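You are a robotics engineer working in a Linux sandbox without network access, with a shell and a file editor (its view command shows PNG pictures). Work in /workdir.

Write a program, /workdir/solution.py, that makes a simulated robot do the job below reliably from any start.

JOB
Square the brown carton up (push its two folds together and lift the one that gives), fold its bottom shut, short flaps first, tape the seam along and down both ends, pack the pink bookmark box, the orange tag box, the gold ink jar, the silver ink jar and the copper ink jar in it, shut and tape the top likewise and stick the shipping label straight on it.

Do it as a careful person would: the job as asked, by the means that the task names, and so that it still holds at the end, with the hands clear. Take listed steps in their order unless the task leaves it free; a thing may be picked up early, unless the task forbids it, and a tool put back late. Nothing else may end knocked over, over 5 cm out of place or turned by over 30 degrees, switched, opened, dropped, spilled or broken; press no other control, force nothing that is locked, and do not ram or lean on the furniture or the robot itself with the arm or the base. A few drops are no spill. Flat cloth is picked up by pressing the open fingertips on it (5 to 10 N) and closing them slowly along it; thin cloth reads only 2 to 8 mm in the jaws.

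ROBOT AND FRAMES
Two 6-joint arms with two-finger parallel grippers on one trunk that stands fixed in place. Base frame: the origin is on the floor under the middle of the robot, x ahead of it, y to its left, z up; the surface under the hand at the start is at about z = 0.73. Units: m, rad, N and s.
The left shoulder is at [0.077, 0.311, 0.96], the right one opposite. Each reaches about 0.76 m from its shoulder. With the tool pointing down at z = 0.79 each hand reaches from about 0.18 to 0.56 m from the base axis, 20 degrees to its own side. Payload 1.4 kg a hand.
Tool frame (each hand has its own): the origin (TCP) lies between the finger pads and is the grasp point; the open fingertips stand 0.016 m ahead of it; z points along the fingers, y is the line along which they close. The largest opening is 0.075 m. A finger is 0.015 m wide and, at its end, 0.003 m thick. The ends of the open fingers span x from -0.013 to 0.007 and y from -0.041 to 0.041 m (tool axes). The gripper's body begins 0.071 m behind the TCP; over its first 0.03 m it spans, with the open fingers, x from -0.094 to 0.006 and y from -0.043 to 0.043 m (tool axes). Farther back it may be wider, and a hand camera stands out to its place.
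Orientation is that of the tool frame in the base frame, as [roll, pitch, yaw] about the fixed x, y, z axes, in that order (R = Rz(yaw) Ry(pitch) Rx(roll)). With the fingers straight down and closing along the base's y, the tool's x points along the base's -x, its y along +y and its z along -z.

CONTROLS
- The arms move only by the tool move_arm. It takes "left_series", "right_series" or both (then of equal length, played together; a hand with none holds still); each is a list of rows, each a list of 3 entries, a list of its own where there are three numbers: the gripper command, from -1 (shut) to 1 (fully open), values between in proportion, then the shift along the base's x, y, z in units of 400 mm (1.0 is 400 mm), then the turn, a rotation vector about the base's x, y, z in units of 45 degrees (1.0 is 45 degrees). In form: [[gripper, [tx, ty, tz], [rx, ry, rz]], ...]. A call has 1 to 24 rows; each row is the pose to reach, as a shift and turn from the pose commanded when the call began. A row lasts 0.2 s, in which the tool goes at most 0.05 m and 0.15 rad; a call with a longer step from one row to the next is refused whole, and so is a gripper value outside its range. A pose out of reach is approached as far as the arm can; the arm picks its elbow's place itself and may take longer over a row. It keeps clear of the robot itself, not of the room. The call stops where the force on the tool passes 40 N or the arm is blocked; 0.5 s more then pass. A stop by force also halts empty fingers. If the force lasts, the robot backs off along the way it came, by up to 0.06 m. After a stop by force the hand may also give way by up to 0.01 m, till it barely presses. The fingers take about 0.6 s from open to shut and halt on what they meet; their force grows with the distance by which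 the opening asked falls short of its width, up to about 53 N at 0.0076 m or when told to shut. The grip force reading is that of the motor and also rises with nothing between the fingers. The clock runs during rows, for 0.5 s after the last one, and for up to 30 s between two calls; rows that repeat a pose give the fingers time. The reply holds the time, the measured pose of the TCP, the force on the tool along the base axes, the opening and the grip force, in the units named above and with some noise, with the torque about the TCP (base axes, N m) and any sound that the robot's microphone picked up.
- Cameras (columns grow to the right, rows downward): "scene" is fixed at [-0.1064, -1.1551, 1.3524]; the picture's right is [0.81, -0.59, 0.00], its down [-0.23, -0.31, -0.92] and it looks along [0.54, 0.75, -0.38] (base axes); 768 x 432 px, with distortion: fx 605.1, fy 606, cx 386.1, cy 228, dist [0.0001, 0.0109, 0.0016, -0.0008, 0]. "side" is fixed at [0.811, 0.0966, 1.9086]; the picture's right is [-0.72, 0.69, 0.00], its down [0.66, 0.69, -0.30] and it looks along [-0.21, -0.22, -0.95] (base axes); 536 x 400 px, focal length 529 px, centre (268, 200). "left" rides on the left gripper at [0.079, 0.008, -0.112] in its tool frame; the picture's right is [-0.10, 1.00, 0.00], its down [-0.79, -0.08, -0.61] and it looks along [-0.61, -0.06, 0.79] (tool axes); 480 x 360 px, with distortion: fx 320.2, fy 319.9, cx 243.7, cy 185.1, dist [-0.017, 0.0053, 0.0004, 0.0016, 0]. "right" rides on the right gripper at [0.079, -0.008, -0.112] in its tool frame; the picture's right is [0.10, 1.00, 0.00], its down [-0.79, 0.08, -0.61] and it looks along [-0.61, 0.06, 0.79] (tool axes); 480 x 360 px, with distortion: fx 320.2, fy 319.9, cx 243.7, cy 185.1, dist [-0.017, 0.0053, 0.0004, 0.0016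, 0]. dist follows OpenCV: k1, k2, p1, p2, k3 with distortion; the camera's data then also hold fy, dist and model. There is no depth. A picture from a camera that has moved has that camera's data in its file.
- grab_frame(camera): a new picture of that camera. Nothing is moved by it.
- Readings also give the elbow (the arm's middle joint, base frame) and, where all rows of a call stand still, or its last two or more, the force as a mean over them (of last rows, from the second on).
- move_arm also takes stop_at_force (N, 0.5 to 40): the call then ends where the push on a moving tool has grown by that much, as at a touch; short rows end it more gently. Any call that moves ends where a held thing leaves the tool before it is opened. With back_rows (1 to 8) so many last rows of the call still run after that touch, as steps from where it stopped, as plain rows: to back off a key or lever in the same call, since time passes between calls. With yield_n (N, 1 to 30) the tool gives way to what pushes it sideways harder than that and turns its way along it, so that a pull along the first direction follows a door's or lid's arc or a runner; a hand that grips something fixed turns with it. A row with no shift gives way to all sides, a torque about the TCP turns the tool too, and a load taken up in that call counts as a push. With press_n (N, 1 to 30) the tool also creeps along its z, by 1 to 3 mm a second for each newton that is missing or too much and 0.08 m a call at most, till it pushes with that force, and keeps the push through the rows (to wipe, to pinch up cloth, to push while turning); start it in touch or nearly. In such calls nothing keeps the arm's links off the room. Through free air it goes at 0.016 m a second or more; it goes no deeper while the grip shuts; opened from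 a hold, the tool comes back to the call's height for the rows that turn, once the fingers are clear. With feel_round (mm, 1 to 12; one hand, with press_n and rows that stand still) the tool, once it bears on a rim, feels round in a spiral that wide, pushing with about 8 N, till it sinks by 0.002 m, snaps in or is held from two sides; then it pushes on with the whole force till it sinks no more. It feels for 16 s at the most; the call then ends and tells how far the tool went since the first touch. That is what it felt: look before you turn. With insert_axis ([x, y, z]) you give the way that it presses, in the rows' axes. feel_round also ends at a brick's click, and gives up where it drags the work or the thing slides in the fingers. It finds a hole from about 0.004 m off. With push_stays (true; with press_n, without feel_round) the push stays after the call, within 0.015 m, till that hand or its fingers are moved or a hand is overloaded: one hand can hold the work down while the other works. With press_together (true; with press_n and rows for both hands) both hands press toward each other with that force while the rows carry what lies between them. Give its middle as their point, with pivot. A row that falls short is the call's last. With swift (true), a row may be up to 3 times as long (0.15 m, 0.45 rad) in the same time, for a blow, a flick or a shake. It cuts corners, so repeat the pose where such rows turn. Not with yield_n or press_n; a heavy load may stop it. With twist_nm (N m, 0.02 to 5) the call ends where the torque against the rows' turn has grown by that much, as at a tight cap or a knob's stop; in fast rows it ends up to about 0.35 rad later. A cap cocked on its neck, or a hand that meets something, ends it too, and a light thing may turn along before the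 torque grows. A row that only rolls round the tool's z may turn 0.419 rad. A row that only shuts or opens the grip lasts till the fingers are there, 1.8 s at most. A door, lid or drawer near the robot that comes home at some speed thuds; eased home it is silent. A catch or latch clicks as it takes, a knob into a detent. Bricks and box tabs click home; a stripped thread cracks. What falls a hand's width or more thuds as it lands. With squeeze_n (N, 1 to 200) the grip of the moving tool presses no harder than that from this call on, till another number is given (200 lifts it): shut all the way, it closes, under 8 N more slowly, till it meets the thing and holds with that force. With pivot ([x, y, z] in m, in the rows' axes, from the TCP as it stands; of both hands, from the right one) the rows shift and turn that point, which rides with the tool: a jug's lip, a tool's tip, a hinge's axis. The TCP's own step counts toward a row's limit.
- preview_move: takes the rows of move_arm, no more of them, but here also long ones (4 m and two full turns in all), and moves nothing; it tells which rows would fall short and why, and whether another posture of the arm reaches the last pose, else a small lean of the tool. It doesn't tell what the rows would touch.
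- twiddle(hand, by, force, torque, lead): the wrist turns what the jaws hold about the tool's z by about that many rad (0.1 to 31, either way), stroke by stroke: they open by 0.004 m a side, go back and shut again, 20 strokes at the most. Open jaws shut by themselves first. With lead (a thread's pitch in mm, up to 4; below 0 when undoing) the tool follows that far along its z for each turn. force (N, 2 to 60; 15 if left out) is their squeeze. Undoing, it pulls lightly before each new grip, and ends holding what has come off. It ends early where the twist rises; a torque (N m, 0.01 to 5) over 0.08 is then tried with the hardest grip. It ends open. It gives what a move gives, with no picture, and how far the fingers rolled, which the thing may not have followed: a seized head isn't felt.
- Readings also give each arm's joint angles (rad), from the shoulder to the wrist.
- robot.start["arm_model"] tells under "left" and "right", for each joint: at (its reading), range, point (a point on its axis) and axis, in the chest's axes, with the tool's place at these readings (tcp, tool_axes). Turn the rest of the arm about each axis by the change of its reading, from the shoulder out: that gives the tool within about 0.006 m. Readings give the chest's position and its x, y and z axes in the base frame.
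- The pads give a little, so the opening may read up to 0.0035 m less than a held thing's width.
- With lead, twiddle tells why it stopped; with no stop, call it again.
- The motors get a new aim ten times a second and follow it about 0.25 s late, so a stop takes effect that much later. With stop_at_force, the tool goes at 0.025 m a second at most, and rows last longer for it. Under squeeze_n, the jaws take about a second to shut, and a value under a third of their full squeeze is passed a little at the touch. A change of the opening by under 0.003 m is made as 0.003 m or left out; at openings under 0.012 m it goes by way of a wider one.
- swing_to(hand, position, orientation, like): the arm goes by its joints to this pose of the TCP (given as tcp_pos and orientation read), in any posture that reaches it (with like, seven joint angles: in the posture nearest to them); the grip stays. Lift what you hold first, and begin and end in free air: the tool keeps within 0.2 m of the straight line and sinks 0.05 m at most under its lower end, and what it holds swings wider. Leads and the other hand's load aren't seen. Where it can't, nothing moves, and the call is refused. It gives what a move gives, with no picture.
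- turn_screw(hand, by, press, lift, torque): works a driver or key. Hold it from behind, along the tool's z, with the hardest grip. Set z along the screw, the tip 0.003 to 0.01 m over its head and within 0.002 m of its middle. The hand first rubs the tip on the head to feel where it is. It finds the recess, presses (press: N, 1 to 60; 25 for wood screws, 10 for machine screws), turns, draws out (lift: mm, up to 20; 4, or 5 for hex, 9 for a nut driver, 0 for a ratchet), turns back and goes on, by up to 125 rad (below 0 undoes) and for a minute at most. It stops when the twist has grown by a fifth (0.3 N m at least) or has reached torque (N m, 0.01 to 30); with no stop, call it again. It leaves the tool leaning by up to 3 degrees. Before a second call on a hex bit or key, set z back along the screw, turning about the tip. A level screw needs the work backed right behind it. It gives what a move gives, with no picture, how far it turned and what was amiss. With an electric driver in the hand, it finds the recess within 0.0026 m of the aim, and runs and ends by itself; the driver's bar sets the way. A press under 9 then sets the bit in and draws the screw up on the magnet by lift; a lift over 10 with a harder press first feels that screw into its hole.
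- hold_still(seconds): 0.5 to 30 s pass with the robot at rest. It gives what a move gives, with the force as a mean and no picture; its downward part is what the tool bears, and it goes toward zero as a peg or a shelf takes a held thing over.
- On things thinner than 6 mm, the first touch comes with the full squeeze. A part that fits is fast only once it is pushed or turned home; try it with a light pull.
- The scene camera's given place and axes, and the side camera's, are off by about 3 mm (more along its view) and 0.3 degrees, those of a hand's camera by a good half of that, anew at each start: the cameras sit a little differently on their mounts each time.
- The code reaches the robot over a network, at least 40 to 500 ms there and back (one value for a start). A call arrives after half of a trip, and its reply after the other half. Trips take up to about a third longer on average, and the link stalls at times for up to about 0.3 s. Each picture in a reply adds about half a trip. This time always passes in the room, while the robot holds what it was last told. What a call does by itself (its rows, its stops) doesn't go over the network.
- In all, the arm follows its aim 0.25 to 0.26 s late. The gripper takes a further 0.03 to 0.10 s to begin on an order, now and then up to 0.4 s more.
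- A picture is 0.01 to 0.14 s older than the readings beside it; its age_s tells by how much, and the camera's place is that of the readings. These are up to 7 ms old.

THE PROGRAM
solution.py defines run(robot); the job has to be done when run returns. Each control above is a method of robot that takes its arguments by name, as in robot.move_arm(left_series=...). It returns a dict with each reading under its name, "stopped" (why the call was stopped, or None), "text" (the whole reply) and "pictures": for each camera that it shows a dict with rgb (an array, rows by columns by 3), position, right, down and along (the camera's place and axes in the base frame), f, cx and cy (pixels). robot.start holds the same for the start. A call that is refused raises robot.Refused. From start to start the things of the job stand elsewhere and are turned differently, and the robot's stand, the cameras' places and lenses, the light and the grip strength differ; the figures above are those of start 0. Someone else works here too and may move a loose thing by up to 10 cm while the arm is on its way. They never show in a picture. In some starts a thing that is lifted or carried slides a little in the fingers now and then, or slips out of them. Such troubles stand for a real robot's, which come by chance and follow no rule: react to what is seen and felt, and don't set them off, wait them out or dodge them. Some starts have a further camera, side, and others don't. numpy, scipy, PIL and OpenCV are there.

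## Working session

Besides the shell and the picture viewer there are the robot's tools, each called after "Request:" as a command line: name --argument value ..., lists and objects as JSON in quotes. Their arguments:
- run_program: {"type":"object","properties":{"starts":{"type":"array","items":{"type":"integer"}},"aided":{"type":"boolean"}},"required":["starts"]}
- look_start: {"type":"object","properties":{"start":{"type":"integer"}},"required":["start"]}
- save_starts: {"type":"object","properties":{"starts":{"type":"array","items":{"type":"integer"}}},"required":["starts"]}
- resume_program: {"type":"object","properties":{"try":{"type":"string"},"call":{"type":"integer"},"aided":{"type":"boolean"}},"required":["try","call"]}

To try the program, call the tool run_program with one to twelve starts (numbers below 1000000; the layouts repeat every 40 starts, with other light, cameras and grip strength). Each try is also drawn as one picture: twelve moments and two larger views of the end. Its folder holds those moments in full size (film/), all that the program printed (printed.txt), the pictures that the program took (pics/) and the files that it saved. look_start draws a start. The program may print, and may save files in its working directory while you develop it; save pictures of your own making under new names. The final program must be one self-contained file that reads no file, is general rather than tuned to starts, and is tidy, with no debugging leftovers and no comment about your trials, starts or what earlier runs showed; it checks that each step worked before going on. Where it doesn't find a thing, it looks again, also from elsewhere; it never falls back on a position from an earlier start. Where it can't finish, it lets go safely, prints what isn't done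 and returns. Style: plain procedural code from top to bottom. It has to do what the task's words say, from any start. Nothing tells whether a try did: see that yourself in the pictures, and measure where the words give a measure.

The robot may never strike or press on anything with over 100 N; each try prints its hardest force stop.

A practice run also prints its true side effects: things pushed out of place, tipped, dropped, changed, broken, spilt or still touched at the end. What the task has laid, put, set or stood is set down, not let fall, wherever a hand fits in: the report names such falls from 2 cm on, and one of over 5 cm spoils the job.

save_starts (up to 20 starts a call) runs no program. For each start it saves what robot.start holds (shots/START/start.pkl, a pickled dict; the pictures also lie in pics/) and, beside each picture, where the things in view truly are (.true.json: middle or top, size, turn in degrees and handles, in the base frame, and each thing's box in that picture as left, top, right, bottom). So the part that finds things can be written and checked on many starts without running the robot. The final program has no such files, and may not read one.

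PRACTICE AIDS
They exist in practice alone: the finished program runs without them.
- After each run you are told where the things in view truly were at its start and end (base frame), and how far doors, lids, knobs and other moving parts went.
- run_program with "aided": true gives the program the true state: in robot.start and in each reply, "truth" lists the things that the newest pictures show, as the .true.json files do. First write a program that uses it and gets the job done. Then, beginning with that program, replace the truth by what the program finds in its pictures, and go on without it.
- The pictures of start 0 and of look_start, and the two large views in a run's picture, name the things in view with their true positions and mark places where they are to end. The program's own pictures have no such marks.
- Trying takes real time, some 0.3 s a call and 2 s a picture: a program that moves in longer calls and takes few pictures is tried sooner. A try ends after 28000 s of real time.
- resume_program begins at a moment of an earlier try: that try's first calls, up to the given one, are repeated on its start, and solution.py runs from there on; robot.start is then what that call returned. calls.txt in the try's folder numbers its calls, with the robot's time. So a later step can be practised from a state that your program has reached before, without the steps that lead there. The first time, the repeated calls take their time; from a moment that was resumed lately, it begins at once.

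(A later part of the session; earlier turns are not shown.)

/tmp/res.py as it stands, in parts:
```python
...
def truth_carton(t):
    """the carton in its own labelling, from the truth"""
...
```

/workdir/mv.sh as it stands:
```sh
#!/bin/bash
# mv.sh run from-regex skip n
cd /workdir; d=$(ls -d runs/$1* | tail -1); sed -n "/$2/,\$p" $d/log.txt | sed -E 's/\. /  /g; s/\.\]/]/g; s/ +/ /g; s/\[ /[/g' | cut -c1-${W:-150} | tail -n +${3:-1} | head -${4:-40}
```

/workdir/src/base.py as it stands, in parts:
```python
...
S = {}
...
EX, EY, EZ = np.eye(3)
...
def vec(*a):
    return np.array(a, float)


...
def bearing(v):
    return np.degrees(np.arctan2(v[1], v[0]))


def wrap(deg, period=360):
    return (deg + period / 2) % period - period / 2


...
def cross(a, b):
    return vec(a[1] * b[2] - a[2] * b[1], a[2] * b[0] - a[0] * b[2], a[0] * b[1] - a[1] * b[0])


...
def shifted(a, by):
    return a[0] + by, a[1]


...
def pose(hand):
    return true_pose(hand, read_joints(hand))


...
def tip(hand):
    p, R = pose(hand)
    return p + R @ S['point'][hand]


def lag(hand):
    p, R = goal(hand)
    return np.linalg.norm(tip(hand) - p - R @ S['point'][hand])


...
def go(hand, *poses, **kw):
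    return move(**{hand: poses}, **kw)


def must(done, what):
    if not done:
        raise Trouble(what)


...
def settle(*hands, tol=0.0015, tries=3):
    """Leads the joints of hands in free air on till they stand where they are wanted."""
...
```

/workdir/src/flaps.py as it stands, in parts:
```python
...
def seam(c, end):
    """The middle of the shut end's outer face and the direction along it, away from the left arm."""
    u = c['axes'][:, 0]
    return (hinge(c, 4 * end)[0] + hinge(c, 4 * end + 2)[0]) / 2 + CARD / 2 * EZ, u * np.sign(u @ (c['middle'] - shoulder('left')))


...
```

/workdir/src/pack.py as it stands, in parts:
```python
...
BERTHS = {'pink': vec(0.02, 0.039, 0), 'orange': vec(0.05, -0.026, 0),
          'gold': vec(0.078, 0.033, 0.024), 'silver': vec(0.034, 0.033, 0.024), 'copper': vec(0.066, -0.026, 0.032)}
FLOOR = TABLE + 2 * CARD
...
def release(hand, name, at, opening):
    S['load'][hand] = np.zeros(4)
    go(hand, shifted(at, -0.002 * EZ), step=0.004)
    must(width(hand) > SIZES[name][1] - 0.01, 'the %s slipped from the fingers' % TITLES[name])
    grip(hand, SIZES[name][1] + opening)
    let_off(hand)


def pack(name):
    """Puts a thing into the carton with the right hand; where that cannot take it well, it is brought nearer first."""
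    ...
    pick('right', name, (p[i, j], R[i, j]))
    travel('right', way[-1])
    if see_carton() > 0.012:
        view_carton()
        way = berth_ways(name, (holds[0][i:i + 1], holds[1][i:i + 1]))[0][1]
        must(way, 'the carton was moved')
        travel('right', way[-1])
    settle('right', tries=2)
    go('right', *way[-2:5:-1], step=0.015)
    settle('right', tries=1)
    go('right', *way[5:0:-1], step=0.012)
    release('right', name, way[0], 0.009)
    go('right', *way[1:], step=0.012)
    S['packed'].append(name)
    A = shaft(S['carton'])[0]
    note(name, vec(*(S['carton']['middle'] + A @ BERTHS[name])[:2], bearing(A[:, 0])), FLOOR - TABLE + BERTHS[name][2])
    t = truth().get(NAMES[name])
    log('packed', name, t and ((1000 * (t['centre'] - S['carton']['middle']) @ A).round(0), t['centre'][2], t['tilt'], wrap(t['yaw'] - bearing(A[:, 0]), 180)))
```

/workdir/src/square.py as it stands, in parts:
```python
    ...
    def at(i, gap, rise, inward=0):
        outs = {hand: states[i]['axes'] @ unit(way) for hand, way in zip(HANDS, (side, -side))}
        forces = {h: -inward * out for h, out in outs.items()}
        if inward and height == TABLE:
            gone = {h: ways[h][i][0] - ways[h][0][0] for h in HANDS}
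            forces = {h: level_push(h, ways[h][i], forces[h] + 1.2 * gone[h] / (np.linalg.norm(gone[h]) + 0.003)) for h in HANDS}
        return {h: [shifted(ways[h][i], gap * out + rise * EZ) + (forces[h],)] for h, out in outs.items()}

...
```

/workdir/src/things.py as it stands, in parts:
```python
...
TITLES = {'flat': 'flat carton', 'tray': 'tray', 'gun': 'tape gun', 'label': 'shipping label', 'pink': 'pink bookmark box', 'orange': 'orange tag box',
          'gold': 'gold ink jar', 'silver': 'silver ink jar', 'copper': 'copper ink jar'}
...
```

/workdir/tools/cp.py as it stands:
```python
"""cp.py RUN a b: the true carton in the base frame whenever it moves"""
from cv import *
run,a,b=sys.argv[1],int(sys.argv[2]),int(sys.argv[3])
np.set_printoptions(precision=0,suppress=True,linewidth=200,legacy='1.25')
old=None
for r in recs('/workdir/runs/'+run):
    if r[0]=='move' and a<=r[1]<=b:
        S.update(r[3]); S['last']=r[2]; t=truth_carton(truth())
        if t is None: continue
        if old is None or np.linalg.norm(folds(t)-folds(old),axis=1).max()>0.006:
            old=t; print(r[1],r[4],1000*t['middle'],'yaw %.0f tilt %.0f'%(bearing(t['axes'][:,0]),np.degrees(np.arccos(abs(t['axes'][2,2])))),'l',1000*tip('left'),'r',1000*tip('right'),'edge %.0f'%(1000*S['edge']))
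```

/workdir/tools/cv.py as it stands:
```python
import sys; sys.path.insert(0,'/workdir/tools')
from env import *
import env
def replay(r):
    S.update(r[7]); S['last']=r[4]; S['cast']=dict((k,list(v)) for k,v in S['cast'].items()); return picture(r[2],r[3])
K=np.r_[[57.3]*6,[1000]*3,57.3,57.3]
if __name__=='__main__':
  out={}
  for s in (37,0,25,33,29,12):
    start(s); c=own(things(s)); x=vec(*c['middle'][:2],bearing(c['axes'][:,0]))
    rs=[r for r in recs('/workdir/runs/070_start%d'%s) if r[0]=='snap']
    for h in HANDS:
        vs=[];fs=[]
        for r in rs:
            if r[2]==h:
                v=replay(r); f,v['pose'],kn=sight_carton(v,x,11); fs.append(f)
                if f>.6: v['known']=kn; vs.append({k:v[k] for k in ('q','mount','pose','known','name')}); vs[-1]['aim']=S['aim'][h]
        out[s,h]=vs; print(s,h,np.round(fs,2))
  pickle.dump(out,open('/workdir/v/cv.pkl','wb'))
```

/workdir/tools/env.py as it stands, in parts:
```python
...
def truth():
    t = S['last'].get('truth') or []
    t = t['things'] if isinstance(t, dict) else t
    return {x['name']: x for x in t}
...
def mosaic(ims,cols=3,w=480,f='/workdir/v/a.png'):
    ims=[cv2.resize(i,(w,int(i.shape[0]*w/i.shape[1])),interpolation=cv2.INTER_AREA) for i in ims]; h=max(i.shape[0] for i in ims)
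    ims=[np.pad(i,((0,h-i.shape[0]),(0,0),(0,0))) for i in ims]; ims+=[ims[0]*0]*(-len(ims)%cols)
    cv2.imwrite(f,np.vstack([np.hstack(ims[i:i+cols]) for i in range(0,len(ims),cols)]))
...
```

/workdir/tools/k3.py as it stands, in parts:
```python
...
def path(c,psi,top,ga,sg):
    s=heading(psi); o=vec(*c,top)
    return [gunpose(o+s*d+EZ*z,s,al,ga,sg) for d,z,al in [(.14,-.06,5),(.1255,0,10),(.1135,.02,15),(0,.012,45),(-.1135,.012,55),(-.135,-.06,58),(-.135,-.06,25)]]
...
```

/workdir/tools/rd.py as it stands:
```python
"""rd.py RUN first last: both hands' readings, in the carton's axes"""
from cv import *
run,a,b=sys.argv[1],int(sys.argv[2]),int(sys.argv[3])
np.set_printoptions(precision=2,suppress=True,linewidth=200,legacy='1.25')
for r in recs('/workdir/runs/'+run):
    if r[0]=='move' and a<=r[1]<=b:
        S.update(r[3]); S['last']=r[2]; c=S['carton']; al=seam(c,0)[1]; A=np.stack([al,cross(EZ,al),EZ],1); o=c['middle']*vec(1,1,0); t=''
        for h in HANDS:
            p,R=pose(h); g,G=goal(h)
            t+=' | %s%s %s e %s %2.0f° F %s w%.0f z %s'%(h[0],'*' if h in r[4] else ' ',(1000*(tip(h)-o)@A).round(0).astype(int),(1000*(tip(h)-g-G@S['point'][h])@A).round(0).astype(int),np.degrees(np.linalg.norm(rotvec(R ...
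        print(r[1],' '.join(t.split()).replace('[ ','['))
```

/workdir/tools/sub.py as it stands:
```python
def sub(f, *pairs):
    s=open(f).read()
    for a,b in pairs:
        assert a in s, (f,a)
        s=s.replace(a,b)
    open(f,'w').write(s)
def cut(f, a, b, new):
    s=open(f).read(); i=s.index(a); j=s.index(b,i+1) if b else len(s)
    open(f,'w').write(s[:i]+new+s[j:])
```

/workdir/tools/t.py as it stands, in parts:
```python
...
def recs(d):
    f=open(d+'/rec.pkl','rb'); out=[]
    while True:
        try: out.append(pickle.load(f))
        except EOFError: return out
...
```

```bash
cd /workdir; cat > /tmp/e.py <<'E'
exec(open('tools/sub.py').read())
sub('src/pack.py',("""'gold': vec(0.078, 0.033, 0.024), 'silver': vec(0.034, 0.033, 0.024)""","""'gold': vec(0.076, 0.033, 0.024), 'silver': vec(0.025, 0.033, 0.024)"""),
("""    S['load'][hand] = np.zeros(4)
    go(hand, shifted(at, -0.002 * EZ), step=0.004)
""","""    S['load'][hand] = np.zeros(4)
    go(hand, shifted(at, -0.002 * EZ), step=0.004)
    must(np.linalg.norm(pose(hand)[0] - at[0]) < 0.02, 'the %s does not go down' % TITLES[name])
"""),
("""    go('right', *way[-2:5:-1], step=0.015)
    settle('right', tries=1)
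    go('right', *way[5:0:-1], step=0.012)
""","""    for stretch in way[-2:8:-1], way[8:5:-1], way[5:2:-1], way[2:0:-1]:
        must(go('right', *stretch, step=0.013) and lag('right') < 0.02, 'the %s does not go into the carton' % TITLES[name])
        settle('right', tries=int(stretch[0] is way[8]))
"""))
E
python3 /tmp/e.py; cat src/label.py; for s in 275 279; do ./mv.sh 109_start$s 'STEP taking the label' 1 200 | grep -v "^ #\|travel\|aim" | cut -c1-150| head -24; done
```

```text
# ---------------------------------------------------------------- the label

LABEL, BITE = vec(0.1, 0.076, 0), 0.015


def label_hold(place, axes, hold, tilt, by=(0, 0, 0)):
    """The tool's pose on the near end of a label that lies at a place."""
    return tip_at(place + axes @ (vec(BITE - LABEL[0] / 2, 0, 0) + by), axes @ rot(EY, tilt) @ hold)


def label_berth():
    middle, along = seam(S['carton'], 1)
    across = cross(EZ, along)
    return middle + 0.028 * across, np.stack([along, across, EZ], 1)


def take_label():
    """The left hand draws the label off its feeder, with a hold in which it can also lay it on the carton."""
    park('right')
    view_carton()
    seek('label', [look_down(S['at']['label'], hand='left')])
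    fed, berth = placed(S['at']['label'], TABLE + 0.075), label_berth()
    holds = [rot(EZ, yaw) @ frame(EX, side * EY) for yaw in range(-40, 41, 10) for side in (-1, 1)]
    ways = [(abs(hold[1, 2]), [label_hold(*fed, hold, 12, (back, 0, 0)) + (hold,) for back in (-0.05, -0.004)]
             + [label_hold(*berth, hold, tilt, (0, 0, up)) + (hold,) for tilt, up in ((12, 0.06), (25, 0.008))]) for hold in holds]
    way, cost = easiest('left', ways, obstacles('label') + S['things']['label'][:1], 0.01)
    hold = S['bite'] = way[0][2]
    log('label', 'cost %.1f' % cost, hold[:, 2], hold[:, 0])
    open_to('left', 0.03)
    travel('left', way[0][:2])
    settle('left')
    go('left', label_hold(*fed, hold, 12), step=0.01)
    settle('left', tries=2)
    grip('left', 0, rows=4, squeeze_n=200)
    go('left', *[label_hold(*fed, hold, 12, by) for by in ((-0.02, 0, 0.004), (-0.06, 0, 0.015))], step=0.006)
    go('left', label_hold(*fed, hold, 12, (-0.11, 0, 0.05)), step=0.012)
    must(width('left') > 0.00005, 'the fingers missed the label')


def lay_label():
    """The left hand lays the label on the carton, and lets go of it once the right one holds it down."""
    berth, hold = label_berth(), S['bite']
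    must(width('left') > 0.00005, 'the label is not in the fingers')
    S['held']['left'] = np.array([[x, 0, z, 0.02] for x in (-0.02, 0.02) for z in (0.04, 0.085)])
    travel('left', label_hold(*berth, hold, 12, (0, 0, 0.08)))
    settle('left')
    mark('over')
    for tilt, by in ((12, (0.004, 0, 0.045)), (12, (0.003, 0, 0.025)), (18, (0.001, 0, 0.012)), (25, (0, 0, 0.004))):
        go('left', label_hold(*berth, hold, tilt, by), step=0.006)
    let_off('left')
    settle('left', tries=1)
    bear('right', [berth[0] + 0.02 * berth[1][:, 0]], 6, [S['want']['left']])
    open_to('left', 0.012)
    go('left', label_hold(*berth, hold, 25, (0, 0, 0.009)), rest=3)
    go('left', label_hold(*berth, hold, 25, (-0.05, 0, 0.01)), step=0.005)
    go('left', label_hold(*berth, hold, 25, (-0.07, 0, 0.04)))
    park('left')
    lift_off('right')


def find_label():
    """The place and axes of the label on the carton."""
    place, axes = label_berth()
    aim_camera('right', place - 0.02 * axes[:, 1], -EZ, 0.3)
    views = [picture('right')]

    def make(x):
        return [part(placed(x, place[2]), np.zeros(3), LABEL / 2 + 0.0002, 'white')]

    guesses = search(make, views, [], place, (0.06, 0.06), 0.008, bearing(axes[:, 0]) + np.arange(-40, 41, 8), 2) + [vec(*place[:2], bearing(axes[:, 0]))]
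    x, found = max([refine(make, x, vec(0.02, 0.02, 10), views, [], slops(views), (0.01, 0.006, 0.004, 0.003))[:2] for x in guesses], key=lambda fit: fit[1])
    log('  label', x, place, bearing(axes[:, 0]), 'found %.2f' % found, error('label', x))
    must(found > 0.35, 'the label is not on the carton')
    return placed(x, place[2])


def rub_label():
    """Strokes the label from its middle outward with the right fingertips."""
    place, axes = find_label()
    ends = [place + axes @ (LABEL * vec(a, b, 0) / 2 * 0.8) for a, b in ((-1, 0), (-1, 1), (1, 1), (1, 0), (1, -1), (-1, -1))]
    cost = np.max([pose_costs('right', *touching(at + rise * EZ, tool_axes(), -EZ), obstacles('carton'), None, 0, plates(S['carton']))
                   for at in ends for rise in (0, 0.02)], 0) + 3 * (1 + tool_axes()[:, 2, 2]) ** 2
    R = tool_axes()[cost.argmin()]
    log('rub', 'cost %.1f' % cost.min())
    travel('right', touching(place + 0.03 * EZ, R, -EZ))
    for at in ends:
        start = (2 * place + at) / 3 - 0.3 * (at - place) @ axes[:, 0] * axes[:, 0]
        go('right', touching(start + 0.015 * EZ, R, -EZ), touching(start + 0.003 * EZ, R, -EZ), touching(start, R, -EZ) + (-5 * EZ,),
           touching(at, R, -EZ), touching(at + 0.015 * EZ, R, -EZ) + (0 * EZ,), step=0.01, rest=0)
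    lift_off('right')
    see_carton(free='right')
    askew = wrap(bearing(find_label()[1][:, 0]) - bearing(S['carton']['axes'][:, 0]), 180)
    if abs(askew) > 10:
        print('Not done: the label is stuck on %.0f degrees askew.' % abs(askew))
STEP taking the label 805 1627.9
 see #809 0 ['sc', 'le'] found 0.86 [445 -214 783] yaw 136 open 89 [90 90 90 90 90 90 90 90] ERR [-4 -5 1] rot [-0 -0 -0] open 1 flaps [90 90 90 90 90
 fit label [0.6741 0.0287 18.2085] found 0.86 doubt 2.1 [('left', 726)] ERR 2 -4 0
 fit label [0.6724 0.0415 -23.1148] found 0.20 doubt 2.8 [('left', 578)] ERR 0 8 -41
 fit label [0.6734 0.032 44.2865] found 0.24 doubt 3.5 [('left', 601)] ERR 1 -1 26
label cost 1.2 [0.9848 -0.1736 0 ] [-0.1736 -0.9848 0 ]
MARK taking the label 821
STEP laying the label on 821 1663.8
MARK over 826
bear right cost 0.0
MARK laying the label on 841
STEP rubbing the label on 841 1702.0
 label [0.4664 -0.1895 -43.3487] [0.4644 -0.1936 0.8355] -44.3420937737348 found 0.42 ERR -3 -2 1
rub cost 0.0
 see #854 0 ['sc', 'ri'] found 0.81 [452 -219 783] yaw 147 open 89 [90 90 90 90 90 90 90 90] ERR [-1 -1 1] rot [-0 0 0] open 1 flaps [90 90 90 90 90 9
 label [0.4805 -0.1846 -41.5536] [0.4675 -0.1953 0.8355] -33.48077438975179 found 0.40 ERR -3 -3 0
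MARK rubbing the label on 858
STEP putting the tape gun back 858 1750.3
shift gun cost 0.3 ((-1, 22, 0), 0)
 fit gun [0.4542 -0.5615 43.8406] found 0.74 doubt 1.9 [('right', 445)] ERR 2 -2 -0
 fit gun [0.5549 -0.5655 8.4738] found 0.78 doubt 1.9 [('right', 429)] ERR 2 -5 -1
MARK putting the tape gun back 875
STEP taking the label 785 1666.5
 see #789 0 ['sc', 'le'] found 0.81 [446 -198 783] yaw 134 open 90 [90 90 90 90 90 90 90 90] ERR [-4 -1 1] rot [-0 0 -0] open 1 flaps [90 90 90 90 90 
 fit label [0.6754 0.038 -0.1945] found 0.87 doubt 2.1 [('left', 768)] ERR -2 -2 -0
 fit label [0.7146 0.0376 0.0694] found 0.47 doubt 2.5 [('left', 714)] ERR 38 -2 0
 fit label [0.6788 0.0486 -25.2944] found 0.21 doubt 2.8 [('left', 752)] ERR 2 9 -25
label cost 0.1 [1 0 0] [0 1 0]
MARK taking the label 803
STEP laying the label on 803 1706.9
MARK over 808
bear right cost 0.0
MARK laying the label on 824
STEP rubbing the label on 824 1746.8
 label [0.4205 -0.2235 -44.8215] [0.4663 -0.178 0.8355] -45.67015106316043 found 0.33 ERR -43 -43 1
TROUBLE 826 the label is not on the carton
STEP rubbing the label on 834 1769.0
 label [0.4818 -0.176 -44.9743] [0.4663 -0.178 0.8355] -45.67015106316043 found 0.30 ERR 18 4 1
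TROUBLE 837 the label is not on the carton
STEP rubbing the label on 845 1794.6
 label [0.4964 -0.1906 -44.8671] [0.4663 -0.178 0.8355] -45.67015106316043 found 0.37 ERR 32 -11 1
rub cost 0.0
 see #859 0 ['sc', 'ri'] found 0.85 [463 -195 783] yaw 138 open 89 [90 90 90 90 90 90 90 90] ERR [-4 -0 1] rot [0 -0 0] open 1 flaps [90 90 90 90 90 9
 label [0.5129 -0.1864 -41.9413] [0.4816 -0.1743 0.8355] -41.889931360076126 found 0.39 ERR 34 -9 2
MARK rubbing the label on 863
STEP putting the tape gun back 863 1849.4
```

```bash
cd /workdir/tools; cat > lb.py <<'E'
"""lb.py RUN a b: the true label on the true carton at each call"""
from cv import *
run,a,b=sys.argv[1],int(sys.argv[2]),int(sys.argv[3])
np.set_printoptions(precision=0,suppress=True,linewidth=200,legacy='1.25')
for r in recs('/workdir/runs/'+run):
    if r[0]=='move' and a<=r[1]<=b:
        S.update(r[3]); S['last']=r[2]; t=truth_carton(truth()); l=truth().get('shipping label')
        if t is None or not l: continue
        m,al=seam(t,1); A=np.stack([al,cross(EZ,al),EZ],1)
        print(r[1],r[4],1000*t['middle'],'yaw %.1f'%bearing(al),'label',1000*(l['centre']-m)@A,'%.1f'%wrap(l['yaw']+90-bearing(al),180),'r',1000*(tip('right')-m)@A,r[2]['right_wrist_force']@A)
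E
python3 lb.py 109_start275 836 858; python3 - <<'E'
import sys; sys.path.insert(0,'.')
from cv import *
ims=[]
for run,ns in (('109_start275',(843,857)),('109_start279',(826,837,847,862))):
    for r in recs('/workdir/runs/'+run):
        if r[0]=='snap' and r[2]=='right' and any(abs(r[1]-n)<=0 for n in ns):
            im=r[3]['rgb'][...,::-1].copy(); cv2.putText(im,'%s %d'%(run[-3:],r[1]),(5,25),0,.8,(0,255,255),2); ims.append(im)
mosaic(ims,3,480)
E
```

```text
836 ['left'] [ 437. -221.  782.] yaw -35.3 label [ 7. 46.  5.] -8.7 r [23. 35. -1.] [-0.  1.  9.]
837 ['left'] [ 437. -221.  782.] yaw -35.3 label [ 6. 47.  0.] -8.7 r [23. 35. -1.] [-1. -1.  9.]
838 ['left'] [ 437. -221.  782.] yaw -35.4 label [ 6. 47.  0.] -8.6 r [23. 35. -1.] [-1.  0.  9.]
839 ['left'] [ 437. -221.  782.] yaw -35.4 label [ 6. 47.  0.] -8.6 r [23. 35. -1.] [-1. -0. 10.]
840 ['right'] [ 437. -222.  782.] yaw -35.4 label [ 6. 47.  0.] -8.6 r [25. 37. 26.] [ 1.  1. -2.]
841 [] [ 437. -222.  782.] yaw -35.4 label [ 6. 47.  0.] -8.6 r [25. 37. 26.] [-0.  2. -1.]
842 ['right'] [ 437. -222.  782.] yaw -35.3 label [ 6. 47.  0.] -8.7 r [-27.  -3. 145.] [1. 3. 1.]
844 ['right'] [ 437. -222.  782.] yaw -35.3 label [ 6. 47.  0.] -8.7 r [-28.  16.  87.] [-3. -3. -2.]
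845 ['right'] [ 437. -222.  782.] yaw -35.4 label [ 6. 47.  0.] -8.6 r [ 4. 45. 32.] [-4. -3. -1.]
846 ['right'] [ 431. -212.  782.] yaw -34.7 label [ 6. 47.  0.] -8.3 r [-18.  41.  10.] [ 1. -0. -1.]
847 ['right'] [ 428. -193.  782.] yaw -33.8 label [ 6. 46.  0.] -8.2 r [-2. 56.  9.] [ 1. -1. -2.]
848 ['right'] [ 446. -194.  782.] yaw -36.5 label [ 6. 46. -0.] -8.5 r [51. 39. 12.] [-1.  0. -1.]
849 ['right'] [ 454. -201.  782.] yaw -36.5 label [ 6. 46. -0.] -8.5 r [37. 12.  9.] [-1. -0. -2.]
850 ['right'] [ 461. -221.  782.] yaw -34.5 label [ 5. 46. -0.] -8.5 r [16. -7. 12.] [-1. -0. -2.]
851 ['right'] [ 453. -217.  782.] yaw -33.8 label [ 6. 46.  0.] -8.2 r [-45.   2.  12.] [ 0. -0. -2.]
852 ['right'] [ 453. -217.  782.] yaw -33.8 label [ 6. 46.  0.] -8.2 r [-45.   2.  42.] [-0. -0. -2.]
855 ['right'] [ 453. -217.  782.] yaw -33.8 label [ 6. 46.  0.] -8.2 r [-34. -37. 119.] [1. 4. 1.]
856 ['right'] [ 453. -217.  782.] yaw -33.8 label [ 5. 46.  0.] -8.2 r [-31. -17. 143.] [0. 2. 1.]
858 [] [ 453. -217.  782.] yaw -33.8 label [ 5. 46.  0.] -8.2 r [-31. -17. 143.] [2. 3. 0.]
```

View /workdir/v/a.png

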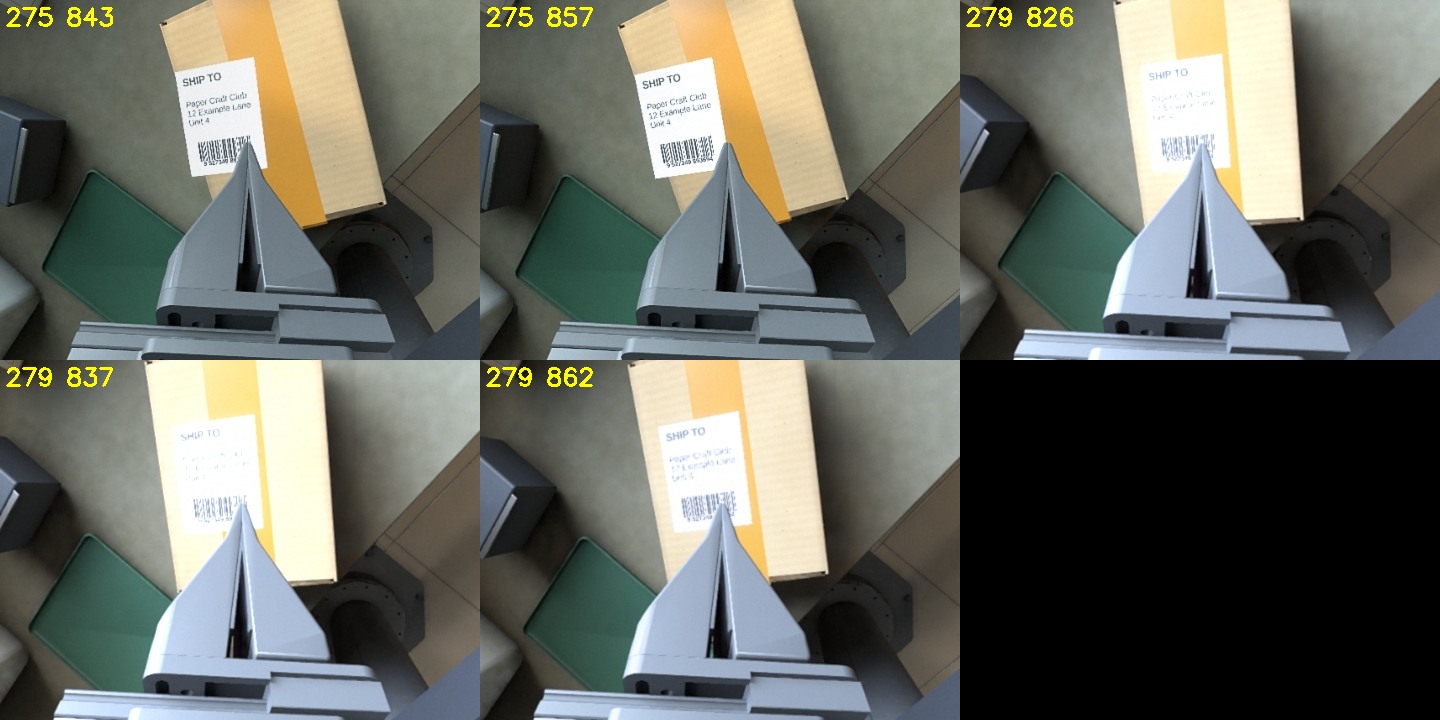

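```bash
cd /workdir/tools; python3 cp.py 109_start275 806 837; python3 lb.py 109_start275 824 836; python3 rd.py 109_start275 821 836 | cut -c1-150; for s in 271 272 274 276 277 279 283; do n=$(grep "MARK laying" ../runs/109_start$s/log.txt | awk '{print $NF}'); python3 lb.py 109_start$s $n $n; done
```

```text
806 ['right'] [ 448. -209.  782.] yaw 136 tilt 0 l [385. 359. 991.] r [ 357. -443.  989.] edge 291
820 ['left'] [ 437. -221.  782.] yaw 145 tilt 0 l [535. -17. 844.] r [ 355. -443.  988.] edge 291
824 ['left'] [ 437. -221.  782.] yaw -35.3 label [ 2. 47. 58.] -8.7 r [  61. -228.  153.] [1. 1. 1.]
825 ['left'] [ 437. -221.  782.] yaw -35.3 label [ 2. 47. 59.] -8.7 r [  61. -228.  153.] [ 1. -0.  1.]
826 [] [ 437. -221.  782.] yaw -35.3 label [ 3. 48. 59.] -8.7 r [  61. -228.  153.] [2. 0. 1.]
827 ['left'] [ 437. -221.  782.] yaw -35.3 label [ 6. 46. 38.] -8.7 r [  61. -228.  153.] [ 2. -0.  1.]
828 ['left'] [ 437. -221.  782.] yaw -35.3 label [ 5. 46. 18.] -8.7 r [  61. -228.  153.] [2. 1. 1.]
829 ['left'] [ 437. -221.  782.] yaw -35.3 label [ 6. 47.  6.] -8.7 r [  61. -228.  153.] [2. 1. 0.]
830 ['left'] [ 437. -221.  782.] yaw -35.3 label [ 7. 46.  7.] -8.7 r [  61. -228.  153.] [2. 1. 1.]
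831 ['left'] [ 437. -221.  782.] yaw -35.3 label [ 7. 46.  7.] -8.7 r [  61. -228.  153.] [1. 0. 0.]
832 ['right'] [ 437. -221.  782.] yaw -35.3 label [ 7. 46.  7.] -8.7 r [24. 35. 37.] [-2. -4. -1.]
833 ['right'] [ 437. -221.  782.] yaw -35.3 label [ 7. 46.  7.] -8.7 r [26. 36. 37.] [-3. -3. -0.]
834 ['right'] [ 437. -222.  782.] yaw -35.3 label [ 7. 46.  7.] -8.7 r [25. 37.  8.] [-0.  1.  1.]
835 ['right'] [ 437. -221.  782.] yaw -35.3 label [ 7. 46.  7.] -8.7 r [23. 35. -1.] [0. 1. 8.]
836 ['left'] [ 437. -221.  782.] yaw -35.3 label [ 7. 46.  5.] -8.7 r [23. 35. -1.] [-0.  1.  9.]
821 | l [-73 203 843] e [-1 -1 -12] 1° F [2 1 -4] w0 z [0.6 0.8 -0.2] | r [96 -226 988] e [0 -5 -2] 1° F [1 1 1] w0 z [0.4 0.1 -0.9]
822 | l* [-32 26 915] e [3 -2 0] 0° F [0 0 2] w0 z [1. -0.2 -0.2] | r [96 -226 988] e [0 -5 -2] 1° F [1 0 2] w0 z [0.4 0.1 -0.9]
823 | l* [-37 28 909] e [-2 0 -7] 1° F [4 0 -1] w0 z [1. -0.2 -0.2] | r [96 -226 988] e [0 -5 -2] 1° F [2 0 2] w0 z [0.4 0.1 -0.9]
824 | l* [-35 30 911] e [0 2 -5] 1° F [-1 0 -2] w0 z [1. -0.2 -0.2] | r [96 -226 988] e [0 -5 -2] 1° F [1 1 1] w0 z [0.4 0.1 -0.9]
825 | l* [-36 27 912] e [-1 -1 -4] 0° F [1 1 -2] w0 z [1. -0.2 -0.2] | r [96 -226 988] e [0 -5 -2] 1° F [1 0 1] w0 z [0.4 0.1 -0.9]
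826 | l [-36 27 912] e [-1 -1 -3] 0° F [0 0 -1] w0 z [1. -0.2 -0.2] | r [96 -226 988] e [0 -5 -2] 1° F [2 0 1] w0 z [0.4 0.1 -0.9]
827 | l* [-33 27 889] e [-2 -1 8] 1° F [-3 -1 2] w0 z [1. -0.2 -0.2] | r [96 -227 988] e [0 -5 -2] 1° F [2 0 1] w0 z [0.4 0.1 -0.9]
828 | l* [-33 26 868] e [-1 -2 8] 1° F [-3 0 2] w0 z [1. -0.2 -0.2] | r [96 -227 988] e [0 -5 -2] 1° F [1 1 1] w0 z [0.4 0.1 -0.9]
829 | l* [-35 26 846] e [-1 -2 -2] 1° F [1 0 -2] w0 z [0.9 -0.2 -0.3] | r [96 -227 988] e [0 -5 -2] 1° F [1 1 0] w0 z [0.4 0.1 -0.9]
830 | l* [-34 26 845] e [1 -2 5] 1° F [-1 1 0] w0 z [0.9 -0.2 -0.4] | r [96 -227 988] e [0 -5 -2] 1° F [1 1 1] w0 z [0.4 0.1 -0.9]
831 | l* [-34 27 844] e [1 -1 5] 1° F [-1 1 -2] w0 z [0.9 -0.2 -0.4] | r [96 -227 988] e [0 -5 -2] 1° F [1 0 0] w0 z [0.4 0.1 -0.9]
832 | l [-34 27 844] e [1 -1 5] 1° F [-1 0 0] w0 z [0.9 -0.2 -0.4] | r* [18 27 872] e [-2 -1 1] 0° F [-2 -4 -1] w0 z [0.1 0.1 -1. ]
833 | l [-34 27 844] e [1 -1 5] 0° F [-1 0 -1] w0 z [0.9 -0.2 -0.4] | r* [20 29 872] e [0 1 1] 0° F [-2 -3 0] w0 z [0.1 0.1 -1. ]
834 | l [-34 27 844] e [1 -1 5] 0° F [-2 1 0] w0 z [0.9 -0.2 -0.4] | r* [19 29 842] e [-1 1 2] 1° F [0 1 1] w0 z [0.1 0.1 -1. ]
835 | l [-34 27 844] e [1 -1 5] 0° F [2 0 -2] w0 z [0.9 -0.2 -0.4] | r* [17 28 834] e [-3 0 -2] 1° F [0 1 8] w0 z [0.1 0.1 -1. ]
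836 | l* [-33 26 846] e [2 -2 1] 0° F [2 0 -2] w12 z [0.9 -0.2 -0.4] | r [17 28 834] e [-3 0 -2] 1° F [0 0 9] w0 z [0.1 0.1 -1. ]
947 [] [ 458. -207.  782.] yaw -42.0 label [ 4. 27.  1.] -0.0 r [16. 24. 26.] [ 1. -0. -1.]
855 [] [ 432. -214.  782.] yaw -47.6 label [-4. 27. -0.] -0.4 r [27. 19. 26.] [-1. -1. -2.]
844 [] [ 438. -258.  782.] yaw -55.5 label [ 0. 32.  1.] 2.5 r [22. 15. 27.] [-1.  0. -2.]
1001 [] [ 452. -202.  782.] yaw -43.8 label [-1. 24.  1.] -1.2 r [19. 22. 27.] [ 0.  0. -2.]
822 [] [ 452. -199.  782.] yaw -46.8 label [-3. 30. -0.] 0.8 r [16. 22. 28.] [-1.  0. -1.]
824 [] [ 451. -197.  782.] yaw -45.2 label [-3. 21.  0.] -0.8 r [22. 22. 26.] [ 0. -1. -1.]
782 [] [ 441. -207.  782.] yaw -42.7 label [-1. 24.  1.] -0.3 r [18. 25. 25.] [-0.  0. -2.]
```

```bash
cd /workdir; sed -n '/^def likeness/,/^def lids/p' src/see.py
```

```text
def likeness(view, colour):
    """How much each pixel has a colour, from 0 to 1; of warm and white only differences count. Card is browner in the shade."""
    if colour not in view['likeness']:
        *cast, tan = colour_cast(view)
        (a, b), light = np.moveaxis(view['hues'] - cast, 2, 0), view['look'][..., 0]
        if colour == 'warm':
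            like = np.minimum(a + b, 0.5) / 0.12
        elif colour == 'white':
            like = np.log(light) / 0.4 - np.maximum(np.hypot(a, b) - 0.15, 0) / 0.1
        elif colour == 'grey':
            like = ramp(0.5 * a + b, 0.08, -0.08) * ramp(np.abs(a - 0.4 * b), 0.16, 0.09)
        else:
            direction, tolerance, weak, strong = HUES[colour]
            full = np.interp(light, (50, 130), (0.47, tan)) if colour == 'tan' else tan
            strength = (a + b) / full if colour in ('tan', 'card') else np.hypot(a, b)
            like = ramp(strength, weak, strong) * ramp(np.abs(wrap(np.degrees(np.arctan2(b, a)) - direction)), 1.8 * tolerance, tolerance) * ramp(light, 18, 30)
        view['likeness'][colour] = like.astype(np.float32)
    return view['likeness'][colour]


def crossings(origin, points, boxes):
    """For rays from an origin through points, the share of the way at which each enters each box, or infinity."""
    middle, axes, half = [np.array(part) for part in zip(*boxes)]
    start, way = np.einsum('bi,bij->bj', origin - middle, axes), np.einsum('ni,bij->nbj', points - origin, axes) + 1e-12
    near, far = ((-np.sign(way) * half - start) / way).max(-1), ((np.sign(way) * half - start) / way).min(-1)
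    return np.where((near < far) & (near > 0), near, np.inf)


def in_sight(view, points, boxes):
    origin, (uv, depth) = view['pose'][0], pixels(view, points)
    rays, balls = points - origin, view['arms'][:, :3] - origin
    length = np.linalg.norm(rays, axis=1)
    along = np.clip(rays @ balls.T / length[:, None], 0, length[:, None])
    hidden = ((balls ** 2).sum(1) - 2 * along * (rays @ balls.T) / length[:, None] + along ** 2 < view['arms'][:, 3] ** 2).any(1)
    if len(boxes):
        hidden |= crossings(origin, points, boxes).min(1) < 1
    return (depth > 0.03) & (sample(view['free'], uv[None])[0] > 0) & ~hidden


def balance(view, parts):
    """Notes the hue that the table has round the flat carton in this camera, and how much warmer the carton is."""
    line = contour(view, parts, [], 0.005)
    if len(line['points']) > 30:
        table, card = [np.median(sample(view['hues'], pixels(view, line['points'][None] + side * line['out'])[0])[0], 0) for side in (0.025, -0.015)]
        S['cast'].setdefault(view['name'], []).append(np.r_[table, np.clip((card - table).sum(), 0.12, 0.3)])


# ---------------------------------------------------------------- fitting shapes to pictures

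def vertices(parts):
    """A part is a box, its colour, and CUBE or DRUM for its form."""
    return [middle + (form * half) @ axes.T for (middle, axes, half), _, form in parts]


def contour(view, parts, others, spacing):
    """Points on the outlines of parts, each between two vertices, with the direction out of the outline.
    Where others is a list of boxes, only the points that the view shows."""
    origin, rows, first, every = view['pose'][0], [np.zeros((0, 4))], 0, vertices(parts)
    for i, ends in enumerate(every):
        uv, depth = pixels(view, ends)
        if depth.min() > 0.02:
            a = cv2.convexHull(uv.astype(np.float32), returnPoints=False)[:, 0]
            b = np.roll(a, -1)
            lengths = np.linalg.norm(ends[b] - ends[a], axis=1)
            gone = np.arange(spacing / 2, lengths.sum(), spacing)
            j = np.searchsorted(lengths.cumsum(), gone)
            rows.append(np.c_[first + a[j], first + b[j], 1 - (lengths.cumsum()[j] - gone) / lengths[j], np.full(len(j), i)])
        first += len(ends)
    rows, every = np.vstack(rows), np.vstack(every)
    (a, b, part), share = rows[:, [0, 1, 3]].T.astype(int), rows[:, 2:3]
    points = every[a] + (every[b] - every[a]) * share
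    out = np.cross(every[b] - every[a], points - origin)
    out /= np.linalg.norm(out, axis=1, keepdims=True) + 1e-12
    line = dict(a=a, b=b, share=share, points=points, out=out, colour=np.array([p[1] for p in parts])[part])
    if not len(points):
        return dict(line, backed=np.zeros(0, bool))
    hits = crossings(origin, points + 0.003 * out, [p[0] for p in parts])
    hits[np.arange(len(part)), part] = np.inf
    hits[(np.array([p[1] for p in parts]) != line['colour'][:, None]) & (hits > 0.98)] = np.inf
    behind = (hits.min(1) - 1) * np.linalg.norm(points - origin, axis=1)
    keep = (behind > 0.012) & (others is None or in_sight(view, points, others))
    return {key: value[keep] for key, value in dict(line, backed=np.isfinite(behind)).items()}


def colours(view, line, uv):
    """How much pixels have the colour of the outline's point that they belong to; the points run along the first axis."""
    found = np.zeros(uv.shape[:-1], np.float32)
    for colour in set(line['colour']):
        found[line['colour'] == colour] = sample(likeness(view, colour), uv[line['colour'] == colour])
    return found


def edges(view, line, reach):
    """The likeliest edge within a reach of each point of an outline: how far out it lies, how sure it is, and a pixel's size there."""
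    pixel = pixels(view, line['points'])[1] / view['K'][0, 0]
    count = int(max(reach / np.median(pixel), 1.5) * 2)
    offsets = np.arange(-count - 6, count + 7) / 2
    uv = pixels(view, line['points'][:, None] + (pixel[:, None] * offsets)[..., None] * line['out'][:, None])[0]
    look, own, free = sample(view['look'], uv), np.clip(colours(view, line, uv), 0, 1), sample(view['free'], uv)
    drop, lit = look[:, 4:-8] - look[:, 8:-4], np.isin(line['colour'], ('card', 'white'))[:, None]
    change = np.where(lit, np.maximum(drop @ vec(1, 0.4, 0.6), 0), np.linalg.norm(drop, axis=-1))
    maybe = np.maximum(own, sample(view['glare'], uv))
    inner, outer = np.maximum(maybe[:, :-12], maybe[:, 2:-10]), np.minimum(own[:, 12:], own[:, 10:-2])
    inner = np.maximum(inner, 0.8 * ramp(look[:, :-12, 0] / (look[:, 12:, 0] + 1), 1.1, 1.3) * np.isin(line['colour'], ('card', 'tan'))[:, None])
    sure = change / (change + 0.1 * np.maximum(look[:, :-12, 0], look[:, 12:, 0]) + 3) * (0.15 + 0.85 * inner) * (1 - np.where(line['backed'][:, None], 0.4, 0.75 * outer * ~lit)) * free[:, 6:-6]
    sure[:, 1:-1] *= (change[:, 1:-1] >= change[:, 2:]) & (change[:, 1:-1] >= change[:, :-2])
    j = 1 + (sure * np.exp(-0.5 * (offsets[6:-6] * 2 / count) ** 2))[:, 1:-1].argmax(1)
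    i = np.arange(len(j))
    before, peak, after = change[i, j - 1], change[i, j], change[i, j + 1]
    fine = np.clip((after - before) / (4 * peak - 2 * before - 2 * after + 1e-9), -0.5, 0.5)
    return (offsets[j + 6] + fine / 2) * pixel, sure[i, j], pixel


def cover(view, parts, move, margin):
    """How well an outline parts its colour from the rest, for each of many ways in which move shifts its points."""
    line = contour(view, parts, None, 1.5 * margin)
    line = {key: value[~line['backed']] for key, value in line.items()}
    if not len(line['points']):
        return 0
    inner, outer = [pixels(view, move(line['points'] + side * margin * line['out']).swapaxes(0, 1))[0] for side in (-1, 1)]
    return ((np.clip(colours(view, line, inner) - colours(view, line, outer), -0.5, 1) - 0.2) * sample(view['free'], inner) * sample(view['free'], outer)).sum(0)


def search(make, views, others, middle, extent, step, yaws, count=1):
    """Of the free places within an extent of a middle and these turns, those few at which make(x, y, yaw) covers its colours best."""
    shifts = np.array([[x, y, 0] for x in np.arange(-extent[0], extent[0], step) for y in np.arange(-extent[1], extent[1], step)])
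    scores, peaks = np.zeros((len(yaws), len(shifts))), []
    for view in views:
        for i, yaw in enumerate(yaws):
            scores[i] += cover(view, make(vec(*middle[:2], yaw)), lambda points: points + shifts[:, None], step)
    scores[:, gaps(make(vec(*middle[:2], 0))[0][0][0] + shifts, others) < 0.01] = -np.inf
    for _ in range(count):
        i, j = np.unravel_index(scores.argmax(), scores.shape)
        peaks.append(vec(*(middle[:2] + shifts[j, :2]), yaws[i]))
        scores[np.ix_(np.abs(wrap(np.asarray(yaws) - yaws[i])) < 25, np.linalg.norm(shifts - shifts[j], axis=1) < 3 * step)] = -np.inf
    return peaks


def refine(make, x, spread, views, others, slops, reaches, spacing=0.007, blur=0.001):
    """Fits the numbers x of the shape make(x) to the edges in views, each of which may be off by its slop in place and turn.
    Edges may seem to lie out by blur pixels. Gives x, the share of the outline that was found,
    and for all numbers (x, then six a view, then its blur) their changes and what is known of them."""
    n, prior = len(x), np.concatenate([spread] + [np.repeat(slop, 3) for slop in slops] + [np.full(len(views), blur)])
    change = np.zeros(len(prior))
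    for reach in reaches:
        parts = make(x + change[:n])
        slopes = np.stack([np.vstack(vertices(make(x + change[:n] + 0.01 * d))) - np.vstack(vertices(parts)) for d in np.diag(spread)] or [np.vstack(vertices(parts))], -1)[..., :n] / 0.01
        rows, found = [np.zeros((0, len(prior) + 3))], []
        for i, view in enumerate(views):
            view = dict(view, pose=nudged(view['pose'], change[n + 6 * i:n + 6 * i + 6]))
            line = contour(view, parts, others, spacing)
            if len(line['points']) > 3:
                miss, sure, pixel = edges(view, line, reach)
                J = np.zeros((len(miss), len(prior)))
                J[:, :n] = np.einsum('ni,nij->nj', line['out'], slopes[line['a']] + (slopes[line['b']] - slopes[line['a']]) * line['share'][..., None])
                J[:, n + 6 * i:n + 6 * i + 6] = -np.c_[line['out'], np.cross(line['points'] - view['pose'][0], line['out'])] * np.repeat(slops[i], 3)
                J[:, i - len(views)], miss = blur * pixel, miss - change[i - len(views)] * pixel
                rows.append(np.c_[J, miss, sure ** 2, np.hypot(pixel, 0.0007)])
                found += list(((sure > 0.25) & (np.abs(miss) < 2 * pixel + 0.001))[~line['backed']])
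        rows, step = np.vstack(rows), np.zeros(len(prior))
        J, (miss, sure, size) = rows[:, :-3], rows[:, -3:].T
        for tolerance in (1, 0.5, 0.3, 0.25):
            weight = sure / size ** 2 / (1 + ((miss - J @ step) / np.maximum(tolerance * reach, size)) ** 2) ** 2
            information = J.T * weight @ J + np.eye(len(prior))
            step = np.linalg.solve(information, J.T @ (weight * miss) - change / prior)
        change += step * prior
    return x + change[:n], np.sum(found) / (len(found) + 8), change, information / np.outer(prior, prior)


def lids(view):
```

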